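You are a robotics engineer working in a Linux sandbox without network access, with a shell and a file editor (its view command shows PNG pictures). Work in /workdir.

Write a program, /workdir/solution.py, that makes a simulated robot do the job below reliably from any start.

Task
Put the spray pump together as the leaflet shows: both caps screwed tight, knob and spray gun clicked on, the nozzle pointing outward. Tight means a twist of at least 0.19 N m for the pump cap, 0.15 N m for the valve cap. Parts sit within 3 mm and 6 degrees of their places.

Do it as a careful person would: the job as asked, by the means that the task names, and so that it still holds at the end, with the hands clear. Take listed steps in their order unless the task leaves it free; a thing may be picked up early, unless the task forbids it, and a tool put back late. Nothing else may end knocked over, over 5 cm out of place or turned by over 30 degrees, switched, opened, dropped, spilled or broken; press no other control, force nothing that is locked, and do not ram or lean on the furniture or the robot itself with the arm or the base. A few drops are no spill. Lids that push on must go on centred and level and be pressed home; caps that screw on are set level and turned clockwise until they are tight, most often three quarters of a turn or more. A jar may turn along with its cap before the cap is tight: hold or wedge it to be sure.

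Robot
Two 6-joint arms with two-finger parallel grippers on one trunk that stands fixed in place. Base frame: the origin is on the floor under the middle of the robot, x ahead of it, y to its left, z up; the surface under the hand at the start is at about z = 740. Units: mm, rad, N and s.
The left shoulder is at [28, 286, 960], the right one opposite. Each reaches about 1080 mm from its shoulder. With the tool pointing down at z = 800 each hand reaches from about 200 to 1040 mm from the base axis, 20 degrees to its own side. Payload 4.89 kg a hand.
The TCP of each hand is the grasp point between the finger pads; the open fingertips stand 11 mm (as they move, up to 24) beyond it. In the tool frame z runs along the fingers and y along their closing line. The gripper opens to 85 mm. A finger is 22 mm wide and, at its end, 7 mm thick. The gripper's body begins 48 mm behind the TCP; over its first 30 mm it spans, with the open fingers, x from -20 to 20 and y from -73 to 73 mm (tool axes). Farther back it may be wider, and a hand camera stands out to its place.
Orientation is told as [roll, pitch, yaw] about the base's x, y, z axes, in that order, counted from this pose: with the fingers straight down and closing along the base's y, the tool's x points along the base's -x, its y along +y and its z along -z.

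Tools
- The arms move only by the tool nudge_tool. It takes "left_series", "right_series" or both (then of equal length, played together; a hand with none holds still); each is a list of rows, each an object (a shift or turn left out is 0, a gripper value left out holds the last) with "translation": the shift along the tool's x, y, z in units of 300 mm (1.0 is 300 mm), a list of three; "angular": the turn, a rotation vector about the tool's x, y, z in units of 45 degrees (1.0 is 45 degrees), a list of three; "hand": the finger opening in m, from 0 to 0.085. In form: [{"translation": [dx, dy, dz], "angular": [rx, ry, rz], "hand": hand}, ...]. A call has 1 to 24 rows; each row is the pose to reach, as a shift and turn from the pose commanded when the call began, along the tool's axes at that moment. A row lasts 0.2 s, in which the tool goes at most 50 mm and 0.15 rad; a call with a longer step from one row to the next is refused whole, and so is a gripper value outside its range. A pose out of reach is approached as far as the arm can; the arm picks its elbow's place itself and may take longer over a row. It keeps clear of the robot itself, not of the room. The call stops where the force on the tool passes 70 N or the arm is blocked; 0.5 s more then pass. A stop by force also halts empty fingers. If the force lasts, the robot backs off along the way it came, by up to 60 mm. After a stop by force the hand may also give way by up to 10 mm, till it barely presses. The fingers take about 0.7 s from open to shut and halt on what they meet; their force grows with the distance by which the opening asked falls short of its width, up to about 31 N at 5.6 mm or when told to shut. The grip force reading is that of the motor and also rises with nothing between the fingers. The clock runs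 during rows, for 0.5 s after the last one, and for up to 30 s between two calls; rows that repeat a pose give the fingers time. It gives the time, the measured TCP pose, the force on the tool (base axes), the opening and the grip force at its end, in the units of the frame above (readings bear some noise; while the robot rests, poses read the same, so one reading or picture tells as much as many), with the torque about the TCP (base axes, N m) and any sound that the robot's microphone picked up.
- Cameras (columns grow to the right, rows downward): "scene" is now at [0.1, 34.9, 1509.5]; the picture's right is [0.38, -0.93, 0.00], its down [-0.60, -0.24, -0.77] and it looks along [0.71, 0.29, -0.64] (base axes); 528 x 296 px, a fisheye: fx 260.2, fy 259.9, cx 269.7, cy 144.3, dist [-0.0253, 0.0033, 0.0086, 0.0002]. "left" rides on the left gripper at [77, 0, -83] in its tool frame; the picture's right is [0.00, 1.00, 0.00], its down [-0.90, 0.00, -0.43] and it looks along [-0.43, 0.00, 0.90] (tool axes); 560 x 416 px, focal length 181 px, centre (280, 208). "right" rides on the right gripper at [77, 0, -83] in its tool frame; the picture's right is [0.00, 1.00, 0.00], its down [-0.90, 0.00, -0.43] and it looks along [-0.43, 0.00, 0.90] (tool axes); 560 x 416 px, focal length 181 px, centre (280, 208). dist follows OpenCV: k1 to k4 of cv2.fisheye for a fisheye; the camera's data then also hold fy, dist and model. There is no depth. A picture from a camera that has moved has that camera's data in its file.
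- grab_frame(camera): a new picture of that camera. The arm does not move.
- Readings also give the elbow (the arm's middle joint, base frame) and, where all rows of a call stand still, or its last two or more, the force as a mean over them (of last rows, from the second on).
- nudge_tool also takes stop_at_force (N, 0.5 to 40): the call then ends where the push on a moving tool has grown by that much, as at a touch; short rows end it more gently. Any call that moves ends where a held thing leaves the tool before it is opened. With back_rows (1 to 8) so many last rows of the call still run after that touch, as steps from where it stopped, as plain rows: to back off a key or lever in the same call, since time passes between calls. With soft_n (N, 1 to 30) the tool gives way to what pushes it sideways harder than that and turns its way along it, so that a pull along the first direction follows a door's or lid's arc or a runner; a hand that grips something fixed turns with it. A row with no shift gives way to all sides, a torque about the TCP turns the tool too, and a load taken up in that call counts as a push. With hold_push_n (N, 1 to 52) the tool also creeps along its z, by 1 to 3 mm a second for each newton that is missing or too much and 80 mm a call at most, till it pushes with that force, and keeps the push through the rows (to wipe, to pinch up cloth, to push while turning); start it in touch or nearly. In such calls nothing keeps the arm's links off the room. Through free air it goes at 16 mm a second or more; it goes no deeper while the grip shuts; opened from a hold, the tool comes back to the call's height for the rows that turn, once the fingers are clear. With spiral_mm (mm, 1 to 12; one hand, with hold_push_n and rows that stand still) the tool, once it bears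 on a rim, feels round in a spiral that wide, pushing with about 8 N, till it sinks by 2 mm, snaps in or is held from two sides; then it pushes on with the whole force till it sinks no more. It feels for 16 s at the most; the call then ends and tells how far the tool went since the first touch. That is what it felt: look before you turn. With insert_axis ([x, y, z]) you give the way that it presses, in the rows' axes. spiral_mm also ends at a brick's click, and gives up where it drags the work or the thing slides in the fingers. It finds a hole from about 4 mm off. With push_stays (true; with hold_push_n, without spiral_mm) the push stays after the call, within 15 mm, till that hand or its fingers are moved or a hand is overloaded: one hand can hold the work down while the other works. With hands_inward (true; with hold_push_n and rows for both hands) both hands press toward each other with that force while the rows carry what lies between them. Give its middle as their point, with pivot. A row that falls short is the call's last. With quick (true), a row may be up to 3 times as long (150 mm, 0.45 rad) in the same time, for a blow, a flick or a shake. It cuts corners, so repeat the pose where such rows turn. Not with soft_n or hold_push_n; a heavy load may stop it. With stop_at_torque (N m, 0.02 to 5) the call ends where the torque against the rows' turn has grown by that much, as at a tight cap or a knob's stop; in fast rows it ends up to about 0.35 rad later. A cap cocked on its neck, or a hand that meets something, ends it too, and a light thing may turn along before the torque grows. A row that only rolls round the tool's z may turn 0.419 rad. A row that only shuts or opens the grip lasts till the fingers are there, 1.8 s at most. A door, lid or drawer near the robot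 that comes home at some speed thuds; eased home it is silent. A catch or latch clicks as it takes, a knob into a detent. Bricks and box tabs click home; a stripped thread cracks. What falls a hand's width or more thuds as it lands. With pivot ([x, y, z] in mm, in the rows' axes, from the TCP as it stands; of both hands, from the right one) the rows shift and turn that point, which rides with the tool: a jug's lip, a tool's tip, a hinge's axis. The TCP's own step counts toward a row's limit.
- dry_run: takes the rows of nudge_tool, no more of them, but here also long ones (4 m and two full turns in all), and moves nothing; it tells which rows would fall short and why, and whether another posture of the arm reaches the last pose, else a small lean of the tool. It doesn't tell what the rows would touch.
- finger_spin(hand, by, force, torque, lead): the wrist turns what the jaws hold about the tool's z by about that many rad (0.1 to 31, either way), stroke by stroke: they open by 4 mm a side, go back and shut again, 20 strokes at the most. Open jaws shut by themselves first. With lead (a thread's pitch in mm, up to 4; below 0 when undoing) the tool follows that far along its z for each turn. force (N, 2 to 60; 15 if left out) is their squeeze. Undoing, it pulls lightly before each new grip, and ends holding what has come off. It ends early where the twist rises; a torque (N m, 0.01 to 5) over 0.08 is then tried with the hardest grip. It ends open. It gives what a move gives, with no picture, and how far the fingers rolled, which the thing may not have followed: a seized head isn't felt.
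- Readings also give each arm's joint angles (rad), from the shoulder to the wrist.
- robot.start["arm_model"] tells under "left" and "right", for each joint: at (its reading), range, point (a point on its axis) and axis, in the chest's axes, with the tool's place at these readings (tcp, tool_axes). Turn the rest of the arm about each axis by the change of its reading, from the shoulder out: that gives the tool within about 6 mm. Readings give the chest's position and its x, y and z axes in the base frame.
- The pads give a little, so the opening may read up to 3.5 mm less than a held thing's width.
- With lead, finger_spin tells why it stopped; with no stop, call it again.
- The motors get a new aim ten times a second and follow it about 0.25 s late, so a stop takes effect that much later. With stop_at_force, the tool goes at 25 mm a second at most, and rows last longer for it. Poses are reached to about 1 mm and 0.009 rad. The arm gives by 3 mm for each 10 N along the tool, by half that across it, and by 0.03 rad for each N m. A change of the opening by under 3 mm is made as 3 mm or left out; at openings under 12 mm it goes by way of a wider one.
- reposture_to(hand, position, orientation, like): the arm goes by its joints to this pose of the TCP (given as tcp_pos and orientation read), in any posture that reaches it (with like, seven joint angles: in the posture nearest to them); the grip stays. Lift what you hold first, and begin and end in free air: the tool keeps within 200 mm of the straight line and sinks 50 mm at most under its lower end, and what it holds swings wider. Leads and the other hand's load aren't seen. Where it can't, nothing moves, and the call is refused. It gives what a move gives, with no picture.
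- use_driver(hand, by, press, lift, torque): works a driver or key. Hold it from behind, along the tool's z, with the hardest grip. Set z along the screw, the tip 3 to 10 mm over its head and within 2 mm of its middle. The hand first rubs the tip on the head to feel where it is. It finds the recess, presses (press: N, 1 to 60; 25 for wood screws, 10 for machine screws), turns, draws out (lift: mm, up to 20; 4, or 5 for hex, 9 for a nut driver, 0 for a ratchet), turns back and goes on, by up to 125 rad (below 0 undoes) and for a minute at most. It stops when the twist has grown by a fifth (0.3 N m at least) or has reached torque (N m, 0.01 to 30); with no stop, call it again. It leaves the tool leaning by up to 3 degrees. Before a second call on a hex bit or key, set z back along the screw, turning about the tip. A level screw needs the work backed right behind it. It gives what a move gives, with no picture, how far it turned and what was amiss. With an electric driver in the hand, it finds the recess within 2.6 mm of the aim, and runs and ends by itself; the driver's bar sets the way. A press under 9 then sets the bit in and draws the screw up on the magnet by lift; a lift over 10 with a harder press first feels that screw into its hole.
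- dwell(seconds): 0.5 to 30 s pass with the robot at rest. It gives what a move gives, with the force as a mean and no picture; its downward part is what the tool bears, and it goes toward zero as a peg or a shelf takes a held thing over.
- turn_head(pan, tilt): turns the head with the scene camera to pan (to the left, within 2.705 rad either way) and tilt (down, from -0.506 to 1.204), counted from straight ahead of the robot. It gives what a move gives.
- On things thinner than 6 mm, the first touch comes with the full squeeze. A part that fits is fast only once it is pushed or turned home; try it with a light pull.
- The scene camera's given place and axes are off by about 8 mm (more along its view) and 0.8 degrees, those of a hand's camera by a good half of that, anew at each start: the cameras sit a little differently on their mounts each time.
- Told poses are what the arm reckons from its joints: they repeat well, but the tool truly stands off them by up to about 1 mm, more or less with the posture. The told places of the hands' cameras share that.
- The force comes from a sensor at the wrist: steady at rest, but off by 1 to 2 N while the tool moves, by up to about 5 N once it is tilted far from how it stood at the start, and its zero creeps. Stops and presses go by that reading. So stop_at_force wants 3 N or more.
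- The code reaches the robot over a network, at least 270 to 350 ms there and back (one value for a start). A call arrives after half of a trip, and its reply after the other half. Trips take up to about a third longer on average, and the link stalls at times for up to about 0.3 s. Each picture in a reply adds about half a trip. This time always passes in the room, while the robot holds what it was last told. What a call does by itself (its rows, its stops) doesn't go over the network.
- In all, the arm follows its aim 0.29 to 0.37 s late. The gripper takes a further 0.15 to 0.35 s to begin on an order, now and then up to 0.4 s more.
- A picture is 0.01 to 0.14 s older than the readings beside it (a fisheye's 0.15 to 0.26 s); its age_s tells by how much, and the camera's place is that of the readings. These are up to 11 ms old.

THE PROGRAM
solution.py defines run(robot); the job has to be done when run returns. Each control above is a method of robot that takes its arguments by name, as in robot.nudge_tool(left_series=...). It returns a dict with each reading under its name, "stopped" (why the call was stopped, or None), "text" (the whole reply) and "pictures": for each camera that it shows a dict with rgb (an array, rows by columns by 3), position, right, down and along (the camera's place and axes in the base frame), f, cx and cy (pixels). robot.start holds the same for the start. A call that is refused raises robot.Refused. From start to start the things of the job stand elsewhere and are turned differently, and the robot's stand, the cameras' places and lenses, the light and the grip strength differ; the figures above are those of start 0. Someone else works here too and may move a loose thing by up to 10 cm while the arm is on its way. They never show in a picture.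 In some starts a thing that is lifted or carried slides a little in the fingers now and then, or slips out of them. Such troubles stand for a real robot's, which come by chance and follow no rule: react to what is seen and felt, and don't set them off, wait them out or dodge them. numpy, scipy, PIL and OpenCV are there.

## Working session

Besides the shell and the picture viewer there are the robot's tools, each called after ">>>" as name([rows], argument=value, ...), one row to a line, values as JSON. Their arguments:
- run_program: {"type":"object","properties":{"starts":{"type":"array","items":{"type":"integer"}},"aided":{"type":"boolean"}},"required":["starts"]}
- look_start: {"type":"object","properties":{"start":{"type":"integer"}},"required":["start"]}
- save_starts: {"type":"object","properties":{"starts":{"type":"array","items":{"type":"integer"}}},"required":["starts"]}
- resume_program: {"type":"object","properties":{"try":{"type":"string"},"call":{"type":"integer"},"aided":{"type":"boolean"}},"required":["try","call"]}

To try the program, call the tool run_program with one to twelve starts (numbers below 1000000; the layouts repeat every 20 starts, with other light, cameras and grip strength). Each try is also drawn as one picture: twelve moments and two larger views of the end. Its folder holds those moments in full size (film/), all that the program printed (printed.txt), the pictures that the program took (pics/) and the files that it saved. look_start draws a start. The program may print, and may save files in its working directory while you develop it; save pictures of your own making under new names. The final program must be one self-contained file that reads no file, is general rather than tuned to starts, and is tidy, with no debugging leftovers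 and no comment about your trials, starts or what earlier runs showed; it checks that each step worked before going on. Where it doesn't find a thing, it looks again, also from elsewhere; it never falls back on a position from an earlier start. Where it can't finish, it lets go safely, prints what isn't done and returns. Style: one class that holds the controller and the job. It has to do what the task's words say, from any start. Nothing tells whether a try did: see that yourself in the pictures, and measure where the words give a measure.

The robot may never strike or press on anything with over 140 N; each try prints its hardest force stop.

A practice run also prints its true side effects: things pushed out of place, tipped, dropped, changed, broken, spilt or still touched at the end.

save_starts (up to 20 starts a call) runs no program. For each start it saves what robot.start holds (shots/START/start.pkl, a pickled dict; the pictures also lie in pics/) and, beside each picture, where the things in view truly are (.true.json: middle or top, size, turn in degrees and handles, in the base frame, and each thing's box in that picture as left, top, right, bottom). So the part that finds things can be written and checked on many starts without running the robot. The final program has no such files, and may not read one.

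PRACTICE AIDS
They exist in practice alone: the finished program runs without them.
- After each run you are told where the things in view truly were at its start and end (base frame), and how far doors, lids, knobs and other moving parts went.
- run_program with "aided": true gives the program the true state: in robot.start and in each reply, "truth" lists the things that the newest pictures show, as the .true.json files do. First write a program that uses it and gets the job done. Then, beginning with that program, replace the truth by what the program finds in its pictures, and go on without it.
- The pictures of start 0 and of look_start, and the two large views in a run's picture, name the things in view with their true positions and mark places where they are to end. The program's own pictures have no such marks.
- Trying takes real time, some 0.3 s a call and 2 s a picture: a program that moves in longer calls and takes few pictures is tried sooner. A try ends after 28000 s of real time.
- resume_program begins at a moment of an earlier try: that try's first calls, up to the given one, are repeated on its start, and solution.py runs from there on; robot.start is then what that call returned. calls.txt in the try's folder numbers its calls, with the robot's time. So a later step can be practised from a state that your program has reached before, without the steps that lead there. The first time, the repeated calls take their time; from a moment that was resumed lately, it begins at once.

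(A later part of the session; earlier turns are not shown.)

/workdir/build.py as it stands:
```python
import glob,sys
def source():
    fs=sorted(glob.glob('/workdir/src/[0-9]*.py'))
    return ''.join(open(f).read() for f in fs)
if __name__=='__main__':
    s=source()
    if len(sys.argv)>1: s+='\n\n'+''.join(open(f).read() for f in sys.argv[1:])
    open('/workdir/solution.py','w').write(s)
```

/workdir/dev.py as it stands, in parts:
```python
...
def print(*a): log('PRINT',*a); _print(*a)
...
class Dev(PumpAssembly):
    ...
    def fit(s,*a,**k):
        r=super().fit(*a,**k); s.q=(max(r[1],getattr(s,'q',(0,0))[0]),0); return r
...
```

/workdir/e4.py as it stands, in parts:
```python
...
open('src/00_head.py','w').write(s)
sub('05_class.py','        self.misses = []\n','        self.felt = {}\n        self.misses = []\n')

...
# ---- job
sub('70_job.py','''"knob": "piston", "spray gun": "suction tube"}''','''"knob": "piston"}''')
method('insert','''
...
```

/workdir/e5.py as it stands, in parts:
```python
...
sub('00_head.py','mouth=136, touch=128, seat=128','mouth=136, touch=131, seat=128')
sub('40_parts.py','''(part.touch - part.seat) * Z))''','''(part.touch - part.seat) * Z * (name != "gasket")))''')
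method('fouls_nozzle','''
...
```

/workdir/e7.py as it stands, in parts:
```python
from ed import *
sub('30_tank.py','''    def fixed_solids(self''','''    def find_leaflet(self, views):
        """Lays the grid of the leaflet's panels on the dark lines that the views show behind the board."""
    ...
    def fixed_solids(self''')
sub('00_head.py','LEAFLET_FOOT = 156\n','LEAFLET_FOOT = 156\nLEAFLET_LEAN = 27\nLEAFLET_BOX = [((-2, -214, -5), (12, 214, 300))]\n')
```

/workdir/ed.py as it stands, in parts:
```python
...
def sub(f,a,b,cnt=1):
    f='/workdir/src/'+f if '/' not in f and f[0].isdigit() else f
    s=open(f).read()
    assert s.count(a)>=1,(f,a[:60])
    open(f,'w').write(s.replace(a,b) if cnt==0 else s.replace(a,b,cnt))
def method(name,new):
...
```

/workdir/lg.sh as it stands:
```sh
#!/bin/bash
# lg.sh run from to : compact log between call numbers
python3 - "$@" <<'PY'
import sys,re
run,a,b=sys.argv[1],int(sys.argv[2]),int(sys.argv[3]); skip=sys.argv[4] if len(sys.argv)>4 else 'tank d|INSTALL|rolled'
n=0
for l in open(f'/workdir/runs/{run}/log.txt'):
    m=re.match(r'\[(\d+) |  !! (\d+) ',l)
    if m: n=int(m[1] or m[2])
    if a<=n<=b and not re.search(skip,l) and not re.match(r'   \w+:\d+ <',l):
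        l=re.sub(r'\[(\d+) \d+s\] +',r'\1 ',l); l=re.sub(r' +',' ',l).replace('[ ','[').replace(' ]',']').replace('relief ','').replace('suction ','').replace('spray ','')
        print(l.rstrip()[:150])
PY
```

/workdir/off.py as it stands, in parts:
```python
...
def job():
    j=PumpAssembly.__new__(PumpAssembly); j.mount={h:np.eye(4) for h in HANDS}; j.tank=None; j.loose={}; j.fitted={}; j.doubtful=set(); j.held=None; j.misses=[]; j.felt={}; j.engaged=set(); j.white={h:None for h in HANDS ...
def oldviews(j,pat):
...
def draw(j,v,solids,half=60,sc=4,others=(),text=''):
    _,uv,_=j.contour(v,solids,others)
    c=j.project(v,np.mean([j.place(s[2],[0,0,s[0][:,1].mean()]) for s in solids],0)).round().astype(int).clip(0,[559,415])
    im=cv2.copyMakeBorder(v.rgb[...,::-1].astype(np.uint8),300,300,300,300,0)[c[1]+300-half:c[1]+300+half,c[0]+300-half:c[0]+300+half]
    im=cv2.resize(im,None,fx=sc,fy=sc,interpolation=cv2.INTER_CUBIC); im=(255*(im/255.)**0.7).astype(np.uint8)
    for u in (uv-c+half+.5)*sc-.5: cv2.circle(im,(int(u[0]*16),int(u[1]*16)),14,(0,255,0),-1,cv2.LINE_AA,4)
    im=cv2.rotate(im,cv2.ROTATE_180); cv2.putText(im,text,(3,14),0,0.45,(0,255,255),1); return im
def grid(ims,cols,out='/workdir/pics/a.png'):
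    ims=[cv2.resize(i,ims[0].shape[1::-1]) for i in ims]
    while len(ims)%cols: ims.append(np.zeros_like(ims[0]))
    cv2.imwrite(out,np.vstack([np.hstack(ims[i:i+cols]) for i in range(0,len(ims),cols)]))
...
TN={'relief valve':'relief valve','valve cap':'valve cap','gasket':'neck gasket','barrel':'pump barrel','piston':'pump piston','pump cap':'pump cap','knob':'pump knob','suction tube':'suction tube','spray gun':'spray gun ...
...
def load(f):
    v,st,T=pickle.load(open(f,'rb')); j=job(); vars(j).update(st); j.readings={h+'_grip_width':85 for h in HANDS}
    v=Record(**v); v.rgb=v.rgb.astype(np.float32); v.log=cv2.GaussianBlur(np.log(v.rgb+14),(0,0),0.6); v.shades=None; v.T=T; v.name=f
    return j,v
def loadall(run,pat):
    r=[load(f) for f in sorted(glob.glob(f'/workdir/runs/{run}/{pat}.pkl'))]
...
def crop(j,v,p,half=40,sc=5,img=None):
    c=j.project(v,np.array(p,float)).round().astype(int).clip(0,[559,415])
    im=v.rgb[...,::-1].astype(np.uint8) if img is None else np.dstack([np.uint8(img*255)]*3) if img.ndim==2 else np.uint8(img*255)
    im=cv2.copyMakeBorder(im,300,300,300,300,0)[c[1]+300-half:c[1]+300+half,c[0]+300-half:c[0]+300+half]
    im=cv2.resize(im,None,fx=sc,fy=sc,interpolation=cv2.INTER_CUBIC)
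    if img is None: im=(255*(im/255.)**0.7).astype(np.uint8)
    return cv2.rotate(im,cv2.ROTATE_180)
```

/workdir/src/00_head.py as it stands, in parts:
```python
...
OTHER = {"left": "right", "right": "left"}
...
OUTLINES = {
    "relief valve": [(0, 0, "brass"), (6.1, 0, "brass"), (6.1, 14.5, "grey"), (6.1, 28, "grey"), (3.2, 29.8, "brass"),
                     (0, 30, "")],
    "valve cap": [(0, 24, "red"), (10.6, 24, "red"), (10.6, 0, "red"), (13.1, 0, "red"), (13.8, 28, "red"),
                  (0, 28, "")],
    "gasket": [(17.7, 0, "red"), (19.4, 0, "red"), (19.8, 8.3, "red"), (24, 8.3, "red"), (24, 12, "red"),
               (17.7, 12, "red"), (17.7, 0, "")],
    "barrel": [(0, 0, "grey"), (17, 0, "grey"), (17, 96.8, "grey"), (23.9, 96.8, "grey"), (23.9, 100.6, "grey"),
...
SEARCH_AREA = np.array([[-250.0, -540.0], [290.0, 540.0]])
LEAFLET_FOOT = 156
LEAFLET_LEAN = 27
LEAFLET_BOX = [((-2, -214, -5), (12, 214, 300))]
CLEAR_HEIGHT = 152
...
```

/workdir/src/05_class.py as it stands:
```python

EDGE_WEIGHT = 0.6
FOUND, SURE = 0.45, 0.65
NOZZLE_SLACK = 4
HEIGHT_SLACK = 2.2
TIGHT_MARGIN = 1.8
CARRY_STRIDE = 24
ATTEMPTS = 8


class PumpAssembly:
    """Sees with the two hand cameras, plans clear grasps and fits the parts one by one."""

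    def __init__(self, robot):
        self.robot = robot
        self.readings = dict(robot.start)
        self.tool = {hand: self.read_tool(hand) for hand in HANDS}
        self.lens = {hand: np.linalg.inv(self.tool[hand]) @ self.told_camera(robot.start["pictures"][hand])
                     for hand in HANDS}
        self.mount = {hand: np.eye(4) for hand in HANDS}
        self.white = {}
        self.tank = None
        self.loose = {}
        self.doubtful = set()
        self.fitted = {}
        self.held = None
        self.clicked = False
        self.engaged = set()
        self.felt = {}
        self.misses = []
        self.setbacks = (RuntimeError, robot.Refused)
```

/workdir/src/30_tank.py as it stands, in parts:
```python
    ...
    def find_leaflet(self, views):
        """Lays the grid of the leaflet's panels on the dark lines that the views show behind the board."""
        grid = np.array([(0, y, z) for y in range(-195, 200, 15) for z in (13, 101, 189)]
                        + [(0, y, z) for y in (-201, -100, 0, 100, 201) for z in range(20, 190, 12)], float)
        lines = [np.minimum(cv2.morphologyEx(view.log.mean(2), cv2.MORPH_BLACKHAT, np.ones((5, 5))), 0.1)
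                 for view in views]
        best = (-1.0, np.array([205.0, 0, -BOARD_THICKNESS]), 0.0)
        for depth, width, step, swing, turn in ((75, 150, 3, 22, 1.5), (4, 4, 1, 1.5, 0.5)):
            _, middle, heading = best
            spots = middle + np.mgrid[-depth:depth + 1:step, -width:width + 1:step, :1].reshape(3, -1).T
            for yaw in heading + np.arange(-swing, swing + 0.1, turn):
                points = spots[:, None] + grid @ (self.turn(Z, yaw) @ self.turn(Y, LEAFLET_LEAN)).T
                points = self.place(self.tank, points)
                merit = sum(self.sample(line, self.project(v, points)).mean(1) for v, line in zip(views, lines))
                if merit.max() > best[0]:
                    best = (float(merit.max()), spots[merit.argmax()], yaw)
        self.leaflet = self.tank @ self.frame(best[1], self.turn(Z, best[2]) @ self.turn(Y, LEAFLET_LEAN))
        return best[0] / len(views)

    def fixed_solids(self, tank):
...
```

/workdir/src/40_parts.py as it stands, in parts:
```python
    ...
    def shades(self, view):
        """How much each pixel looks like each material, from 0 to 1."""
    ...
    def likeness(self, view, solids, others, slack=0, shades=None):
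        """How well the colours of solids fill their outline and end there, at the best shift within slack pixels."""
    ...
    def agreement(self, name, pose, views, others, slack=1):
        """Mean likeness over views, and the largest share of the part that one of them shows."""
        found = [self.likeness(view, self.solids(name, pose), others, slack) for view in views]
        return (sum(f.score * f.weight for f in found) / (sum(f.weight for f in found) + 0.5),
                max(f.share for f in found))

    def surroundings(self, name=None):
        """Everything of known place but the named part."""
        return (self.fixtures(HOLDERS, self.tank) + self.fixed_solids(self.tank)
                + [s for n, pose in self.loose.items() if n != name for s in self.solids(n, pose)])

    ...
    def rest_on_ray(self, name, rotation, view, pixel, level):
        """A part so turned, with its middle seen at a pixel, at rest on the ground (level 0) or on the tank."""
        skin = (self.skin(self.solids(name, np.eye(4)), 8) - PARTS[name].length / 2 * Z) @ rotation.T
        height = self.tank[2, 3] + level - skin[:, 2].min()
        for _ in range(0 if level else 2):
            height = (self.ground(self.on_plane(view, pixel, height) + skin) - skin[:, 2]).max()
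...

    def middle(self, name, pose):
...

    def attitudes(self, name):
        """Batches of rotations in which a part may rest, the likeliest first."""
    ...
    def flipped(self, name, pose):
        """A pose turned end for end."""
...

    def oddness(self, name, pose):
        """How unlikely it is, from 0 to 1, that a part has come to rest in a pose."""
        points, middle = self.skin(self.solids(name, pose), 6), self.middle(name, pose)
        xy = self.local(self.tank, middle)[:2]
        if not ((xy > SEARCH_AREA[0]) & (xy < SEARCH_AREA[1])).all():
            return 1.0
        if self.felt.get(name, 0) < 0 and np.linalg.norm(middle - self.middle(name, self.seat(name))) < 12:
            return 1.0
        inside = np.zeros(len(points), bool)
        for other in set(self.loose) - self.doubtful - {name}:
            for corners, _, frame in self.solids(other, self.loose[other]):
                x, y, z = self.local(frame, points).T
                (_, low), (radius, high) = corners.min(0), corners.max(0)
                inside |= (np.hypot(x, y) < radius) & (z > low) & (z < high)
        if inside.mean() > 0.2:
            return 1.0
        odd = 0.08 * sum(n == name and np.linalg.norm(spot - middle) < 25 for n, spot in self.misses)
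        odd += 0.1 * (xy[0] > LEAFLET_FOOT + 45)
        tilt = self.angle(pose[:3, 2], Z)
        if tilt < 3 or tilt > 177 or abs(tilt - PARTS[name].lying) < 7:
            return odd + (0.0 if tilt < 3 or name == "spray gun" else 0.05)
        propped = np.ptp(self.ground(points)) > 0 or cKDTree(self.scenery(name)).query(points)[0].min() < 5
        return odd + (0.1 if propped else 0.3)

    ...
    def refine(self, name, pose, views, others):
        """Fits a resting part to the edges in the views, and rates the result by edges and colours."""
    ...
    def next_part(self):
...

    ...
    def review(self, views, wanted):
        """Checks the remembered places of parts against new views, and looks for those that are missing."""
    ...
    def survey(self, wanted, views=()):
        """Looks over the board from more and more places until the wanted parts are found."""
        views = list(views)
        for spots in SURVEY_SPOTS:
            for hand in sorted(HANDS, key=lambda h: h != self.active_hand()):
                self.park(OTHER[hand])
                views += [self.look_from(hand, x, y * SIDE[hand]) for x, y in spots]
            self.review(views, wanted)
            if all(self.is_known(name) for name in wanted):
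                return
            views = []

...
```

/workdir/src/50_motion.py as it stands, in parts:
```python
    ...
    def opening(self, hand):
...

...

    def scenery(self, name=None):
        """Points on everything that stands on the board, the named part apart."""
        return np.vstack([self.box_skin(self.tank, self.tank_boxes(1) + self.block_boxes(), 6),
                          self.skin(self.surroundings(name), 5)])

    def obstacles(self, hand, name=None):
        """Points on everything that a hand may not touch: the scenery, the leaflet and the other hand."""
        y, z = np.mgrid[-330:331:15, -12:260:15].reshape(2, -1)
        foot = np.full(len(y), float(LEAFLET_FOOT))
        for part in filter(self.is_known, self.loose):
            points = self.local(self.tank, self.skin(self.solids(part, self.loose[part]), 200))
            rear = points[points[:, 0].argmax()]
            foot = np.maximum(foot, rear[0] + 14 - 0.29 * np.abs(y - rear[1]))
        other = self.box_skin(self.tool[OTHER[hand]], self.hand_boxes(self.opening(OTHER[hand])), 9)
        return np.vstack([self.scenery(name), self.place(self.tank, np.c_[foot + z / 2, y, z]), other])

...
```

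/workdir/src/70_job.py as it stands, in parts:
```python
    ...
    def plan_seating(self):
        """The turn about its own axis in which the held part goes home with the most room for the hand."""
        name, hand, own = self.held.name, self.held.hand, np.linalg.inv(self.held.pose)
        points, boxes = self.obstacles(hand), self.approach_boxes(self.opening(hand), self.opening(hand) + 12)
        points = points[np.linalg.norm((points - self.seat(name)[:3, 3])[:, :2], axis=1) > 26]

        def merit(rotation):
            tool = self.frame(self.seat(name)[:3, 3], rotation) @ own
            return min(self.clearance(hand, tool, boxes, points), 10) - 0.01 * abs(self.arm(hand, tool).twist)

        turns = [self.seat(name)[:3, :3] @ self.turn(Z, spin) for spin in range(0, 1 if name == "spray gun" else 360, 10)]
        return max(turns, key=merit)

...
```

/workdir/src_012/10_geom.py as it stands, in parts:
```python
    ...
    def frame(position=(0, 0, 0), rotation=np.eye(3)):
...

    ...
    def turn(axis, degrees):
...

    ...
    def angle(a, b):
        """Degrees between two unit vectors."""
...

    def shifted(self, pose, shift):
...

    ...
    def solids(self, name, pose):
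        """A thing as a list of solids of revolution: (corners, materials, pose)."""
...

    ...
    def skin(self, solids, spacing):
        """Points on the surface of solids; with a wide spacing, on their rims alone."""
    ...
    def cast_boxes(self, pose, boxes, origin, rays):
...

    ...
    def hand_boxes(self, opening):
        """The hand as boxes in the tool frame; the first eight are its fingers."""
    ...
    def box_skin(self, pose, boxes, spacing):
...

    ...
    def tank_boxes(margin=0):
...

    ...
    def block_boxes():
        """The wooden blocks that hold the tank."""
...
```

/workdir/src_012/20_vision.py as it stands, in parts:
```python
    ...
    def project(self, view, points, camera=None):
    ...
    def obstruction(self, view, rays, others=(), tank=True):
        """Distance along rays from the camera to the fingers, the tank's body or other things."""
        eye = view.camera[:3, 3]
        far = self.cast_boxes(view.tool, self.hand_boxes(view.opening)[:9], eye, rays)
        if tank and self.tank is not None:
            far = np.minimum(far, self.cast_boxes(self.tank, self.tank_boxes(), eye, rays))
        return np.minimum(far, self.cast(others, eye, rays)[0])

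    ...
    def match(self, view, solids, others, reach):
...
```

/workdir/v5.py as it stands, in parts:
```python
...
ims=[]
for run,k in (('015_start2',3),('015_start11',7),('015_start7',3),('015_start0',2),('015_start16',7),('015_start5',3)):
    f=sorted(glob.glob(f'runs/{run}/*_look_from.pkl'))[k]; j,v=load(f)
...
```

```bash
cd /workdir && ./lg.sh 015_start18 123 240 'tank d|INSTALL|rolled|search (piston|suction|knob|spray|barrel|pump)' | head -60; ls runs/015_start18 | sed -n 20,60p | tr '\n' ' '
```

```text
 !! 123 276.0 heard: thud
123 DROP valve cap [88.8 -13.5 160.9]
PRINT valve cap: it slipped out of the fingers
129 search valve cap 2 merit 0.73 0.87 0.61 [96.8 -56.6 0.] err [-1.3 -0.9 0.9] tilt 0.0/90 0.8s
129 plan valve cap right top 12 yaw -30 [6. 10.4 -0.] room 8.5 open 47.6
131 search valve cap 1 merit 0.72 0.84 0.61 [96.9 -55.7 0.] err [-1.2 -0. 0.9] tilt 0.0/90 0.1s
133 GONE knob err [-1.5 -0.6 1.] tilt 0.0/0
133 search valve cap 2 merit 0.81 0.96 0.77 [91.8 -43.7 13.5] err [-0.6 -0.7 0.3] tilt 90.3/90 1.4s
133 REPLAN valve cap 2
133 plan valve cap right None 0 yaw 24 [-4.6 11.1 0.] room 6.1 open 48
136 search valve cap 1 merit 0.89 0.94 0.94 [91.7 -43.3 13.4] err [-0.6 -0.3 0.2] tilt 90.4/90 0.1s
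138 search valve cap 2 merit 0.87 0.95 0.89 [103.4 -69.1 13.3] err [-0.2 -0.4 0.1] tilt 90.5/90 0.1s
138 REPLAN valve cap 2
138 plan valve cap right foot -65 yaw -68 [22.6 9.4 -0.] room 4.6 open 37
141 search valve cap 1 merit 0.89 0.92 0.96 [102.6 -69.3 13.3] err [-1.2 -0.8 0.1] tilt 90.6/90 0.1s
143 search valve cap 2 merit 0.86 0.94 0.87 [92. -44.2 13.4] err [-0.6 -1.3 0.2] tilt 90.5/90 0.1s
143 REPLAN valve cap 2
143 plan valve cap right None 0 yaw 23 [-4.2 11.2 0.] room 6.5 open 48
146 search valve cap 1 merit 0.89 0.93 0.95 [103.4 -69.4 13.3] err [-0.2 -0.8 0.1] tilt 90.4/90 0.1s
146 REPLAN valve cap 1
146 plan valve cap right foot -65 yaw -67 [22.6 9.6 -0.] room 4.4 open 37
148 search valve cap 1 merit 0.88 0.92 0.95 [102.8 -69.4 13.3] err [-1. -0.8 0.1] tilt 90.4/90 0.1s
150 search valve cap 2 merit 0.89 0.94 0.94 [103.1 -70. 13.5] err [-0.6 -1.4 0.3] tilt 90.5/90 0.1s
154 take valve cap right w 27.5 [0.4 -0. 15.3] err [-0. -0.6 0.3] tilt 90.5/90
156 held valve cap [1.3 0.2 -0.4] w 27.5 d [0.2 -0.6 0.2] 0.6 err [-0.3 -1.4 -0.7] tilt 90.3/90
156 handover [-30.6 -276.5 142.2] cost 3.8 0 [0. 0. 32.5] giver [57.6 0. -0.] -65 taker [-57.6 -0. 0.] 32 0.6s
159 held valve cap [0.4 0.2 0.7] w 27.5 d [-0. 0.1 -0.2] 0.5 err [-1. -1.6 -1.1] tilt 57.5/123
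165 take valve cap left w 27.5 [-0.4 -0. 32.5] err [1. -1.6 -1.] tilt 57.7/123
172 held valve cap [0. 1.2 0.7] w 27.5 d [-0.1 0.5 -0.3] 0.0 err [0.6 -1.2 -0.9] tilt 0.3/180
174 feel True foot [-0.3 66.1 139.7] F [-0.3, -0.1, 0.9] [894.0, 922.0]
 !! 175 402.3 the left tool went since the first touch: [2.5, -0.5, 0.5]
176 press 9 {'spiral_mm': 3} [2.2 65.6 140.1] F [-0.8, 1.5, 1.2]
178 held valve cap [-0.2 -0.4 -0.9] w 27.5 d [-0. 0.2 -0.1] 0.1 err [0.8 -0.6 -1.8] tilt 0.3/180
181 feel True foot [0. 65.7 139.8] F [-0.1, 0.5, 1.4] [894.0, 922.0]
 !! 182 429.2 the left tool went since the first touch: [-0.5, 1.3, 1.0]
183 press 9 {'spiral_mm': 4} [-0.1 66.7 140.6] F [-1.3, -1.6, 2.4]
185 held valve cap [-0.2 -0.6 0.3] w 27.5 d [-0.1 0. -0.] 0.1 err [0.9 0. -1.4] tilt 0.2/180
189 feel True foot [0.1 65.4 139.8] F [-0.9, 0.9, 0.2] [894.0, 922.0]
 !! 190 457.9 the left tool went since the first touch: [-2.4, -5.1, 0.1]
191 press 9 {'spiral_mm': 5} [-1.8 59.7 139.8] F [1.1, 0.7, 2.2]
PRINT valve cap: it does not go in
192 SETDOWN valve cap top
195 feel True foot [-109. 119.7 -2.2] F [0.1, 0.0, 1.1] [752.0, 780.0]
197 plan valve cap left top 0 yaw -15 [-0.3 -0.1 0.] room 12.6 open 47.6
200 search valve cap 1 merit 0.94 0.92 0.96 [-110.2 119.8 -2.2] err [-0.1 0.2 -1.3] tilt 0.3/180 0.1s
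202 search valve cap 2 merit 0.91 0.93 0.89 [-109.6 119.6 -2.1] err [0.6 0. -1.2] tilt 0.3/180 0.1s
206 take valve cap left w 27.9 [-0.6 -0. 32.3] err [0.5 -1.2 -1.2] tilt 0.3/179
208 held valve cap [0.6 -0.2 -0.6] w 27.9 d [-0.1 0.4 0.] 0.1 err [1.3 -0.7 -1.9] tilt 0.2/179
210 held valve cap [-0.3 -0.7 -0.2] w 27.9 d [0. 0.2 -0.5] 0.1 err [1.2 -0.3 -1.6] tilt 0.3/179
214 feel True foot [-0.6 66. 140.2] F [-0.4, 0.8, 0.5] [894.0, 922.0]
 !! 215 517.8 the left tool went since the first touch: [-0.2, 1.7, 0.2]
216 press 9 {'spiral_mm': 3} [-0.6 67.4 140.2] F [0.7, -0.8, 2.5]
218 held valve cap [0.2 0.3 1.] w 27.9 d [0. 0.2 -0.1] 0.1 err [1.2 -0.5 -0.6] tilt 0.2/180
222 feel True foot [-0.3 66.3 140.] F [-0.6, 0.8, 0.7] [894.0, 922.0]
 !! 223 546.6 the left tool went since the first touch: [7.5, -3.5, 0.1]
224 press 9 {'spiral_mm': 4} [7.1 63.2 139.8] F [-0.2, 1.8, 2.7]
226 held valve cap [-0.6 -0.4 -1.2] w 27.9 d [0. 0.1 -0.2] 0.0 err [1. 0.2 -1.5] tilt 0.2/177
230 feel True foot [0.3 66.3 140.5] F [-0.3, 1.5, 0.8] [893.0, 923.0]
 !! 231 575.2 the left tool went since the first touch: [3.7, -3.1, 0.0]
232 press 9 {'spiral_mm': 5} [4.9 62.9 140.1] F [1.8, -0.3, 4.2]
0051_look_from.pkl 0054_pick.pkl 0056_pick.pkl 0059_pick.pkl 0062_install.pkl 0067_look_from.pkl 0069_look_from.pkl 0071_pick.pkl 0073_pick.pkl 0076_pick.pkl 0079_install.pkl 0083_hand_over.pkl 0087_hand_over.pkl 0097_insert.pkl 0109_inspect.pkl 0111_inspect.pkl 0114_pick.pkl 0116_pick.pkl 0119_pick.pkl 0122_install.pkl 0127_look_from.pkl 0129_look_from.pkl 0131_pick.pkl 0133_pick.pkl 0136_pick.pkl 0138_pick.pkl 0141_pick.pkl 0143_pick.pkl 0146_pick.pkl 0148_pick.pkl 0150_pick.pkl 0153_pick.pkl 0156_install.pkl 0159_hand_over.pkl 0162_hand_over.pkl 0172_insert.pkl 0178_insert.pkl 0185_insert.pkl 0200_pick.pkl 0202_pick.pkl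 0205_pick.pkl 
```

```bash
cd /workdir && cat > v7.py <<'E'
from off import *
import sys
ims=[]
for run,n,ks in (('015_start18','valve cap',(114,116,119,122,131,133,141,143,150,153,156,159,162,172,200,202,205,208)),('015_start5','gasket',(144,146,148,150,152,154,156,161,173,175,177,183,187,205,207,209,215,255))):
    for k in ks:
        f=glob.glob(f'runs/{run}/{k:04d}_*.pkl')
        if not f: continue
        j,v=load(f[0]); t=v.T[TN[n]]
        d=np.linalg.norm(t['centre']-v.camera[:3,3]); im=crop(j,v,t['centre'],int(181*34/d),4); im=cv2.resize(im,(160,160),interpolation=cv2.INTER_AREA)
        cv2.putText(im,f"{k} t{t['tilt']} y{t['yaw']:.0f} {d:.0f}",(2,12),0,0.4,(0,255,255),1); ims.append(im)
grid(ims,9)
E
python3 v7.py
```

```text
(no output)
```

View /workdir/pics/a.png

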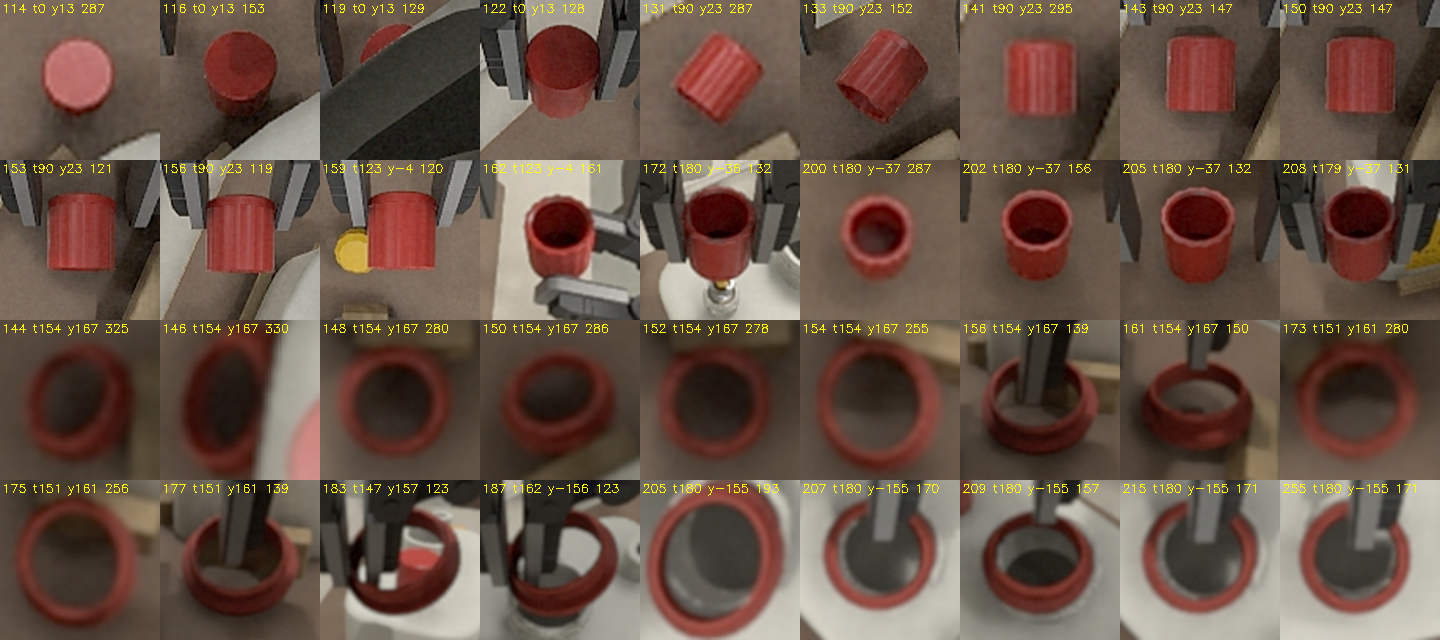

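```bash
cd /workdir && cat > t13.py <<'E'
from off import *
import sys,collections
def evidence(self,name,pose,views,others,sig=1.0):
    total=0.0
    for m in filter(None,(self.match(v,self.solids(name,pose),others,1.2) for v in views)):
        crowd=np.exp(-0.5*((m.targets[:,None]-m.targets)**2).sum(2)/sig**2).sum(1)
        total+=((m.weight*(np.abs(m.offset)<0.75)-0.5)/crowd).sum()
    return total
if __name__=='__main__':
  rows=[]
  for f in sorted(glob.glob('runs/01[45]_*/*.pkl')):
    who=f.split('_',2)[-1][:-4]
    if who not in('pick','install','insert','hand_over'): continue
    j,v=load(f); n=j.next_part()
    if n not in('valve cap','gasket','pump cap','relief valve','barrel'): continue
    t=v.T.get(TN[n])
    if j.held: pose=(v.tool if v.hand==j.held.hand else j.tool[j.held.hand])@j.held.pose
    else: pose=j.loose[n]
    if t is None or np.linalg.norm(j.middle(n,pose)-t['centre'])>12: continue
    d=np.linalg.norm(t['centre']-v.camera[:3,3]); oth=j.surroundings(n)
    out=[]
    for p in (pose,j.flipped(n,pose)):
        p=j.shifted(p,t['centre']-j.middle(n,p))
        p,s=j.fit(lambda q:j.solids(n,q),p,[v],(1.5,1.5,1.5,3,3,3),pivot=j.middle(n,p),others=oth)
        l=j.likeness(v,j.solids(n,p),oth)
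        out.append((j.angle(p[:3,2],Z),s,l.score,evidence(j,n,p,[v],oth),l.share))
    if abs(out[0][0]-t['tilt'])>abs(out[1][0]-t['tilt']): out=out[::-1]
    rows.append((f,n,who,d,t['tilt'],out,bool(j.held)))
  pickle.dump(rows,open('t13.pkl','wb'))
E
time python3 t13.py && cat > t13b.py <<'E'
import pickle,numpy as np,collections
np.set_printoptions(precision=2,suppress=True,linewidth=170)
rows=pickle.load(open('t13.pkl','rb')); g=collections.defaultdict(list)
for f,n,who,d,tilt,out,held in rows:
    if abs(tilt-90)<12 or out[0][4]<0.5: continue
    g[n,'up' if tilt<90 else 'inv','held' if held else 'near' if d<200 else 'far'].append(np.array(out[0])-out[1])
for k in sorted(g):
    a=np.array(g[k]); print(k,len(a),'supp',np.percentile(a[:,1],[0,10,50]),'col',np.percentile(a[:,2],[0,10,50]),'ev',np.percentile(a[:,3],[0,10,50]).round(0))
E
python3 t13b.py
```

```text
('barrel', 'up', 'far') 9 supp [0.32 0.38 0.4 ] col [0.43 0.43 0.49] ev [42. 50. 57.]
('barrel', 'up', 'held') 15 supp [0.24 0.26 0.31] col [0.04 0.06 0.39] ev [46. 49. 56.]
('barrel', 'up', 'near') 18 supp [0.2  0.22 0.34] col [0.11 0.2  0.31] ev [32. 39. 66.]
('gasket', 'inv', 'far') 7 supp [-0.13 -0.11 -0.08] col [0.06 0.06 0.08] ev [-14.  -8.  -3.]
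('gasket', 'inv', 'held') 10 supp [-0.17 -0.06  0.1 ] col [-0.04  0.02  0.08] ev [-26. -15.  11.]
('gasket', 'inv', 'near') 26 supp [-0.14 -0.03  0.09] col [0.08 0.11 0.13] ev [-6.  2. 13.]
('gasket', 'up', 'far') 12 supp [-0.3   0.24  0.33] col [-1.01 -0.01  0.05] ev [-39.  15.  27.]
('gasket', 'up', 'held') 19 supp [0.14 0.19 0.34] col [0.15 0.17 0.32] ev [19. 28. 45.]
('gasket', 'up', 'near') 24 supp [0.32 0.35 0.42] col [0.19 0.27 0.32] ev [41. 44. 54.]
('pump cap', 'up', 'far') 8 supp [0.31 0.33 0.37] col [-0.01 -0.01  0.  ] ev [29. 32. 34.]
('pump cap', 'up', 'held') 12 supp [0.19 0.21 0.25] col [-0.   -0.    0.09] ev [33. 36. 41.]
('pump cap', 'up', 'near') 16 supp [0.22 0.23 0.27] col [0.01 0.03 0.04] ev [35. 40. 45.]
('relief valve', 'up', 'far') 22 supp [-0.15 -0.05  0.02] col [0.05 0.14 0.26] ev [-4. -0.  1.]
('relief valve', 'up', 'held') 30 supp [-0.18 -0.11  0.07] col [-0.41  0.33  0.55] ev [-10.  -3.   7.]
('relief valve', 'up', 'near') 30 supp [-0.17 -0.06  0.05] col [0.06 0.12 0.38] ev [-8. -0.  4.]
('valve cap', 'inv', 'far') 12 supp [-0.25 -0.24 -0.16] col [-0.02 -0.01  0.  ] ev [-4. -4. -1.]
('valve cap', 'inv', 'held') 29 supp [-0.3  -0.02  0.02] col [-0.2 -0.   0. ] ev [-24.   9.  14.]
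('valve cap', 'inv', 'near') 12 supp [-0.2  -0.16 -0.12] col [-0.02 -0.02 -0.01] ev [-7. -3.  2.]
('valve cap', 'up', 'far') 12 supp [0.23 0.29 0.37] col [-0.07 -0.02  0.01] ev [ 1. 10. 13.]
('valve cap', 'up', 'held') 21 supp [0.15 0.16 0.3 ] col [-0.07 -0.02 -0.  ] ev [ 6. 11. 19.]
('valve cap', 'up', 'near') 23 supp [0.21 0.27 0.34] col [-0.06 -0.02 -0.  ] ev [13. 18. 23.]
real	0m35.770s
user	0m33.250s
sys	0m2.364s
```

```bash
cd /workdir && cat > v8.py <<'E'
from off import *
import sys
rows=pickle.load(open('t13.pkl','rb')); ims=[]
import collections
print(collections.Counter((f.split('/')[1],n,int(round(tilt/30)*30)) for f,n,who,d,tilt,out,held in rows if tilt>10))
for f,n in [('015_start18/0202_pick','valve cap'),('015_start18/0205_pick','valve cap'),('015_start18/0208_install','valve cap'),('015_start18/0116_pick','valve cap'),('015_start5/0177_pick','gasket'),('015_start5/0161_pick','gasket'),('015_start5/0209_pick','gasket'),('015_start5/0187_insert','gasket')]:
    j,v=load(f'runs/{f}.pkl'); t=v.T[TN[n]]
    p=v.tool@j.held.pose if j.held else j.loose[n]
    if (p[2,2]>0)!=(t['tilt']<90): p=j.flipped(n,p)
    p=j.shifted(p,t['centre']-j.middle(n,p))
    p,s=j.fit(lambda q:j.solids(n,q),p,[v],(1.5,1.5,1.5,8,8,8),pivot=j.middle(n,p))
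    d=np.linalg.norm(t['centre']-v.camera[:3,3])
    ims.append(draw(j,v,j.solids(n,p),int(181*30/d),9,text=f'{s:.2f} {j.angle(p[:3,2],Z):.0f}/{t["tilt"]}'))
grid([cv2.resize(i,(380,380),interpolation=cv2.INTER_AREA) for i in ims],4)
E
python3 v8.py
```

```text
Counter({('015_start18', 'valve cap', 180): 51, ('015_start11', 'relief valve', 90): 31, ('015_start5', 'gasket', 180): 29, ('015_start7', 'relief valve', 90): 17, ('015_start5', 'gasket', 150): 14, ('015_start18', 'valve cap', 90): 11, ('015_start7', 'barrel', 90): 7, ('015_start0', 'gasket', 60): 4, ('015_start17', 'relief valve', 90): 4, ('015_start18', 'relief valve', 90): 4, ('015_start17', 'relief valve', 60): 2, ('015_start18', 'relief valve', 60): 2, ('015_start18', 'valve cap', 120): 2, ('015_start7', 'relief valve', 60): 2, ('015_start7', 'barrel', 60): 2})
```

View /workdir/pics/a.png

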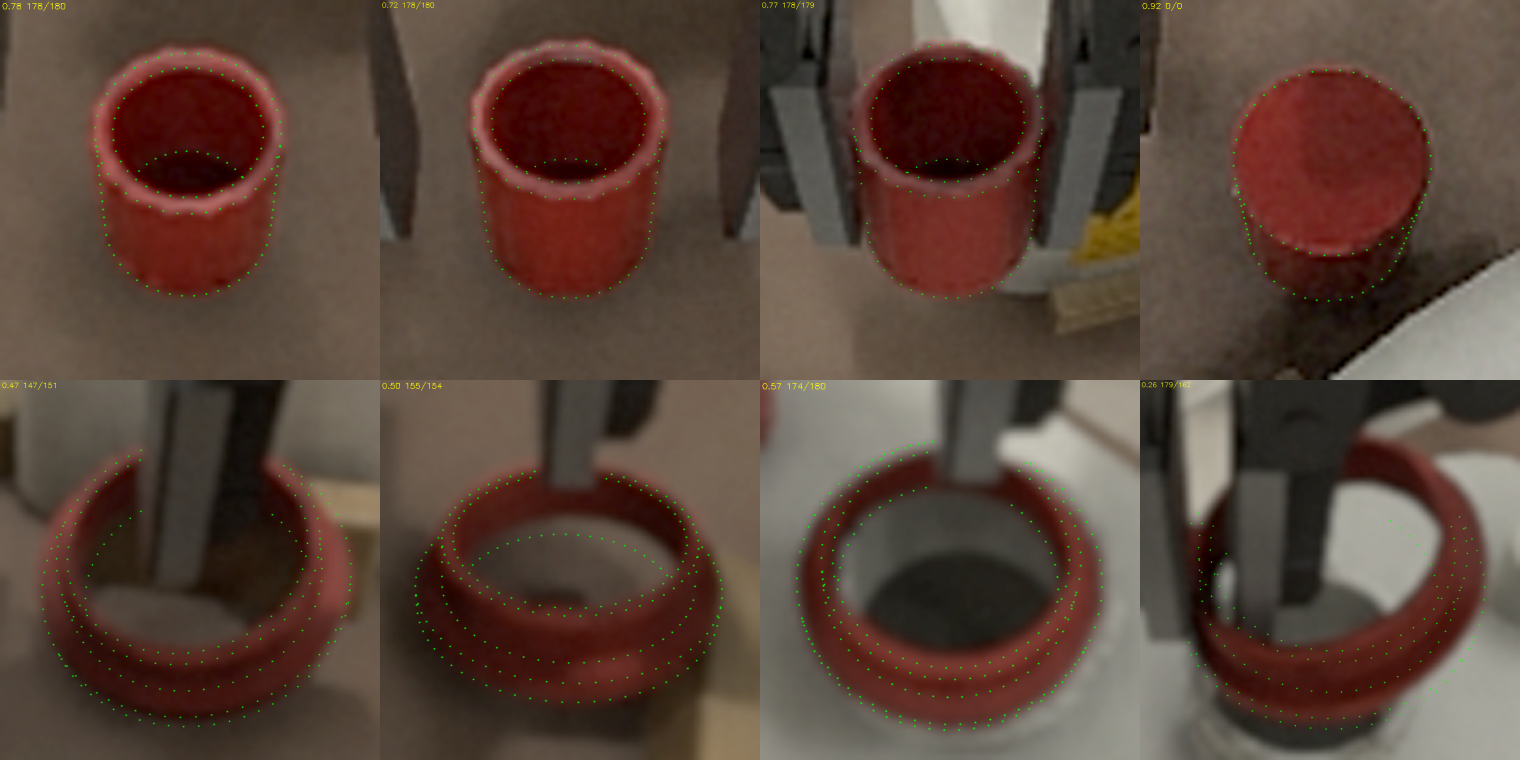

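```bash
cd /workdir && cat > t14.py <<'E'
from off import *
import sys
rows=pickle.load(open('t13.pkl','rb'))
def data(n,sel,k):
    out=[]
    for f,m,who,d,tilt,o,held in [r for r in rows if r[1]==n and sel(r) and r[3]<200 and r[5][0][4]>0.6][::k]:
        j,v=load(f); t=v.T[TN[n]]
        p=(v.tool if v.hand==j.held.hand else j.tool[j.held.hand])@j.held.pose if j.held else j.loose[n]
        if (p[2,2]>0)!=(t['tilt']<90): p=j.flipped(n,p)
        p=j.shifted(p,t['centre']-j.middle(n,p)); out.append([j,v,p])
    print(t); return out
def score(n,D,refit):
    s=[]
    for d in D:
        j,v,p=d
        if refit: d[2]=p=j.fit(lambda q:j.solids(n,q),p,[v],(1.5,1.5,1.5,5,5,5),pivot=j.middle(n,p))[0]
        m=j.match(v,j.solids(n,p),(),1.5); s.append(np.mean(m.weight*np.exp(-0.5*(m.offset/0.5)**2)))
    return np.mean(s)
def opt(n,make,x,D):
    x=np.array(x,float)
    for it in range(4):
        OUTLINES[n]=make(*x); print(x,[round(score(n,d,True),3) for d in D])
        for i in range(len(x)):
            c=[]
            for dx in (-1,-.6,-.3,0,.3,.6,1):
                y=x.copy(); y[i]+=dx*(1 if it<2 else .5); OUTLINES[n]=make(*y); c.append((sum(score(n,d,False) for d in D),tuple(y)))
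            x=np.array(max(c)[1])
n='gasket'; D=[data(n,lambda r:r[4]>170,2),data(n,lambda r:r[4]<10,4)]
opt(n,lambda a,b,c,z,r,e,r2:[(a,0,'red'),(b,0,'red'),(c,z,'red'),(r,z,'red'),(r2,12,'red'),(e,12,'red'),(a,0,'')],[17.7,19.4,19.8,8.3,24,17.7,24],D)
n='valve cap'; D=[data(n,lambda r:r[4]>170,4),data(n,lambda r:r[4]<10,4)]
opt(n,lambda z,a,b,c:[(0,z,'red'),(a,z,'red'),(a,0,'red'),(b,0,'red'),(c,28,'red'),(0,28,'')],[24,10.6,13.1,13.8],D)
E
time python3 t14.py
```

```text
{'name': 'neck gasket', 'centre': [634.0, 71.0, 925.0], 'size': [48.0, 48.0, 12.0], 'yaw': 135.0, 'tilt': 178, 'foot_top_z': [918.0, 931.0]}
{'name': 'neck gasket', 'centre': [735.0, 110.0, 758.0], 'size': [48.0, 48.0, 12.0], 'yaw': 16.0, 'tilt': 0, 'foot_top_z': [752.0, 764.0]}
[17.7 19.4 19.8  8.3 24.  17.7 24. ] [np.float64(0.433), np.float64(0.672)]
[17.7 19.4 19.5  8.6 24.  18.  24. ] [np.float64(0.471), np.float64(0.689)]
[17.7 19.4 19.5  8.6 24.  18.  24. ] [np.float64(0.479), np.float64(0.696)]
[17.7 19.4 19.2  8.9 24.  18.  24. ] [np.float64(0.5), np.float64(0.691)]
{'name': 'valve cap', 'centre': [634.0, 38.0, 932.0], 'size': [28.0, 28.0, 28.0], 'yaw': -151.0, 'tilt': 180, 'foot_top_z': [918.0, 947.0]}
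{'name': 'valve cap', 'centre': [680.0, -39.0, 766.0], 'size': [28.0, 28.0, 28.0], 'yaw': 2.0, 'tilt': 0, 'foot_top_z': [752.0, 780.0]}
[24.  10.6 13.1 13.8] [np.float64(0.641), np.float64(0.775)]
[24.3 10.6 13.1 13.8] [np.float64(0.655), np.float64(0.782)]
[24.9 10.6 13.1 13.8] [np.float64(0.669), np.float64(0.784)]
[25.2  10.6  13.25 13.8 ] [np.float64(0.679), np.float64(0.786)]
real	0m12.914s
user	0m12.997s
sys	0m0.119s
```

```bash
cd /workdir && cat > v9.py <<'E'
from off import *
rows=pickle.load(open('t13.pkl','rb')); ims=[]
n='relief valve'
R=[r for r in rows if r[1]==n and r[4]>10 and not r[6]]; U=[r for r in rows if r[1]==n and r[4]<10 and not r[6]]
fs=[r[0] for r in R[::max(len(R)//14,1)][:14]+U[::4][:13]]
for f in fs:
    j,v=load(f); t=v.T[TN[n]]; d=np.linalg.norm(t['centre']-v.camera[:3,3]); h=int(181*26/d); s=j.shades(v)
    a=cv2.resize(crop(j,v,t['centre'],h,4),(150,150),interpolation=cv2.INTER_AREA)
    b=cv2.resize(crop(j,v,t['centre'],h,4,np.dstack([s['grey'],s['brass'],s['red']])),(150,150),interpolation=cv2.INTER_AREA)
    cv2.putText(a,f"{f[14:-9]} t{t['tilt']} {d:.0f}",(2,12),0,0.38,(0,255,255),1); ims.append(np.vstack([a,b]))
grid(ims,9)
E
python3 v9.py
```

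```text
(no output)
```

View /workdir/pics/a.png

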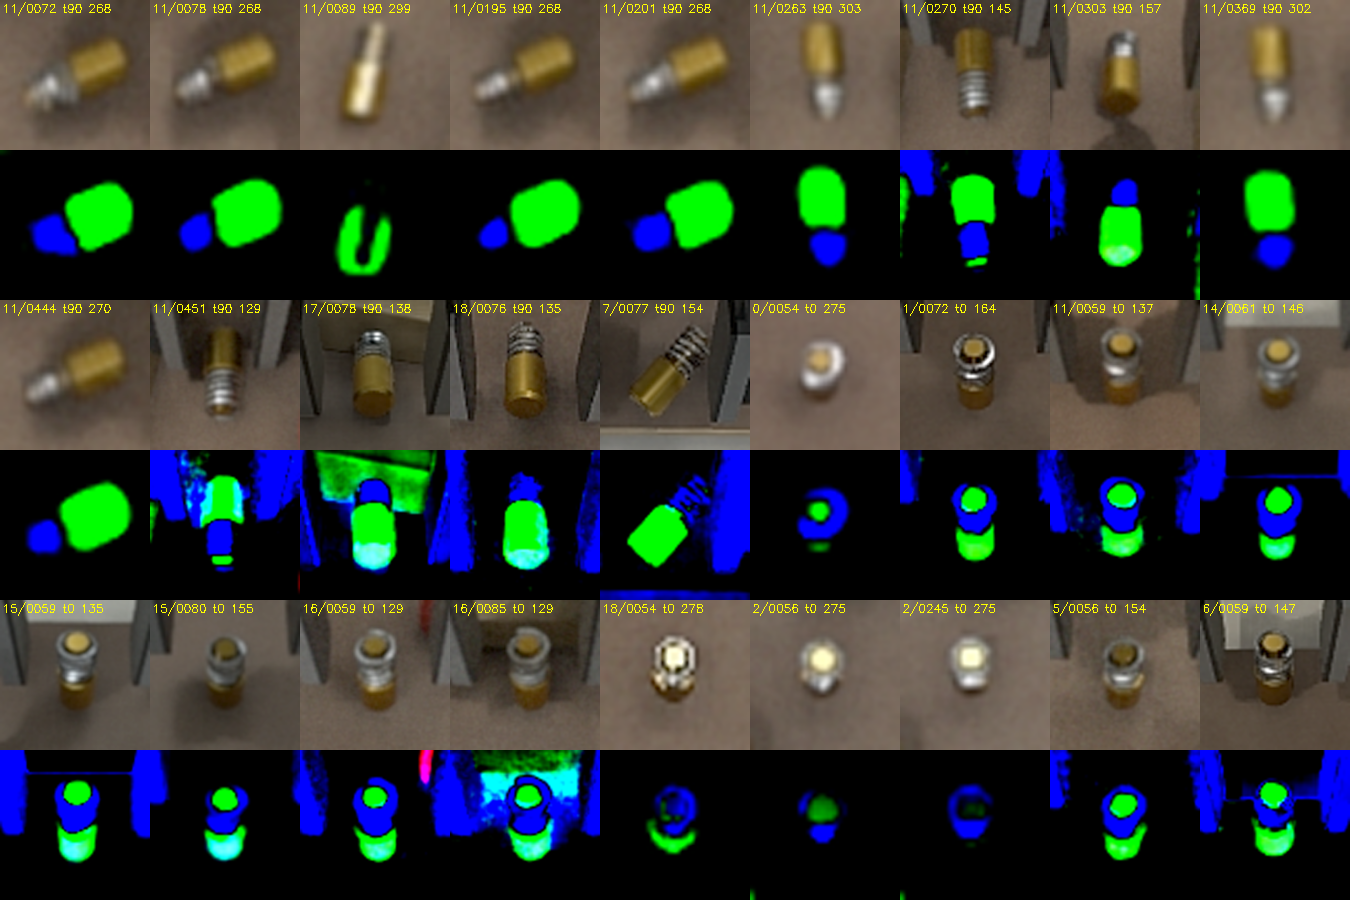

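```bash
cd /workdir && cp -r src src_015 && cat > e8.py <<'E'
from ed import *
sub('00_head.py','''"valve cap": [(0, 24, "red"), (10.6, 24, "red"), (10.6, 0, "red"), (13.1, 0, "red"), (13.8, 28, "red"),''',
 '''"valve cap": [(0, 25, "red"), (10.6, 25, "red"), (10.6, 0, "red"), (13.4, 0, "red"), (13.8, 28, "red"),''')
sub('00_head.py','''[(17.7, 0, "red"), (19.4, 0, "red"), (19.8, 8.3, "red"), (24, 8.3, "red"), (24, 12, "red"),
               (17.7, 12, "red"), (17.7, 0, "")]''','''[(17.8, 0, "red"), (19.4, 0, "red"), (19.4, 8.8, "red"), (24, 8.8, "red"), (24, 12, "red"),
               (17.9, 12, "red"), (17.8, 0, "")]''')
# leaflet
sub('05_class.py','        self.tank = None\n','        self.tank = None\n        self.leaflet = None\n')
sub('20_vision.py','''        if tank and self.tank is not None:''','''        if self.leaflet is not None:
            far = np.minimum(far, self.cast_boxes(self.leaflet, LEAFLET_BOX, eye, rays))
        if tank and self.tank is not None:''')
sub('20_vision.py',"to the fingers, the tank's body or other things","to the fingers, the leaflet, the tank's body or other things")
sub('30_tank.py','''        return best[0] / len(views)
''','')
sub('30_tank.py','''self.frame(best[1], self.turn(Z, best[2]) @ self.turn(Y, LEAFLET_LEAN))
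''','''self.frame(best[1], self.turn(Z, best[2]) @ self.turn(Y, LEAFLET_LEAN))
''')
sub('40_parts.py','''        odd += 0.1 * (xy[0] > LEAFLET_FOOT + 45)
''','')
sub('00_head.py','LEAFLET_FOOT = 156\n','')
method('obstacles','''
    def obstacles(self, hand, name=None):
        """Points on everything that a hand may not touch: the scenery and the other hand."""
        other = self.box_skin(self.tool[OTHER[hand]], self.hand_boxes(self.opening(OTHER[hand])), 9)
        return np.vstack([self.scenery(name), other])
''')
method('scenery','''
    def scenery(self, name=None):
        """Points on everything that stands on the table, the named part apart."""
        points = [self.box_skin(self.tank, self.tank_boxes(1) + self.block_boxes(), 6),
                  self.skin(self.surroundings(name), 5)]
        if self.leaflet is not None:
            points.append(self.box_skin(self.leaflet, LEAFLET_BOX, 13))
        return np.vstack(points)
''')
sub('00_head.py','LEAFLET_BOX = [((-2, -214, -5), (12, 214, 300))]','LEAFLET_BOX = [((-3, -215, -5), (9, 215, 300))]')
sub('40_parts.py','''            self.review(views, wanted)
            if all(''','''            if self.leaflet is None:
                self.find_leaflet(views)
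            self.review(views, wanted)
            if all(''')
sub('70_job.py','        self.tank = None\n','        self.tank = self.leaflet = None\n')
sub('off.py','j.tank=None;','j.tank=None; j.leaflet=None; j.sightings={};')
sub('off.py','''    return j,v
def loadall''','''    if j.leaflet is None and 'spray pump leaflet' in T and j.tank is not None:
        t=T['spray pump leaflet']; R=j.turn(Z,t['yaw']+90); j.leaflet=j.frame(np.array([*t['centre'][:2],740.])-98*R[:,0],R@j.turn(Y,27))
    return j,v
def loadall''')
E
python3 e8.py && cat > t15.py <<'E'
from off import *
import sys
exec(open(sys.argv[1]).read()) if len(sys.argv)>1 else None
rows=pickle.load(open('t13.pkl','rb')); n='relief valve'
R=[r for r in rows if r[1]==n and not r[6] and r[5][0][4]>0.6]
import collections; g=collections.defaultdict(list)
for f,_,who,d,tilt,o,_ in R:
    j,v=load(f); t=v.T[TN[n]]; p=j.loose.pop(n); j.misses=[]; oth=j.surroundings(n)
    best=None
    for rot in ([np.eye(3)] if tilt<5 else j.attitudes(n)[1]):
        q=j.frame(t['centre']-15*rot[:,2],rot); s=j.agreement(n,q,[v],oth,1)[0]
        if best is None or s>best[0]: best=(s,q)
    if 5<tilt<80: continue
    r=j.refine(n,best[1],[v],oth)
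    alt=[j.refine(n,q,[v],oth).merit for q in [j.flipped(n,r.pose)]+([j.rest_on_ray(n,np.eye(3),v,j.project(v,np.array(t['centre'])),0)] if tilt>5 else [])]
    g['up' if tilt<5 else 'lying','near' if d<200 else 'far'].append((r.merit,r.colour,r.support,r.merit-max(alt),np.linalg.norm((j.middle(n,r.pose)-t['centre'])[:2])))
for k in sorted(g):
    a=np.array(g[k]); print(k,len(a),*[f'{w} {np.percentile(a[:,i],[0,15,50] if i<4 else [50,100])}' for i,w in enumerate(('merit','col','sup','lead','err'))])
E
time python3 t15.py
```

```text
('lying', 'far') 33 merit [0.31 0.47 0.52] col [0.24 0.5  0.58] sup [0.4  0.48 0.58] lead [0.12 0.16 0.29] err [1.48 2.67]
('lying', 'near') 19 merit [0.52 0.54 0.67] col [0.58 0.59 0.66] sup [0.55 0.58 0.76] lead [0.18 0.25 0.35] err [1.05 1.95]
('up', 'far') 22 merit [0.44 0.48 0.54] col [0.26 0.32 0.41] sup [0.54 0.64 0.75] lead [0.13 0.15 0.25] err [1.16 2.74]
('up', 'near') 30 merit [0.43 0.62 0.69] col [0.26 0.53 0.66] sup [0.57 0.66 0.74] lead [0.1  0.19 0.3 ] err [0.96 1.58]
real	0m14.708s
user	0m14.661s
sys	0m0.240s
```

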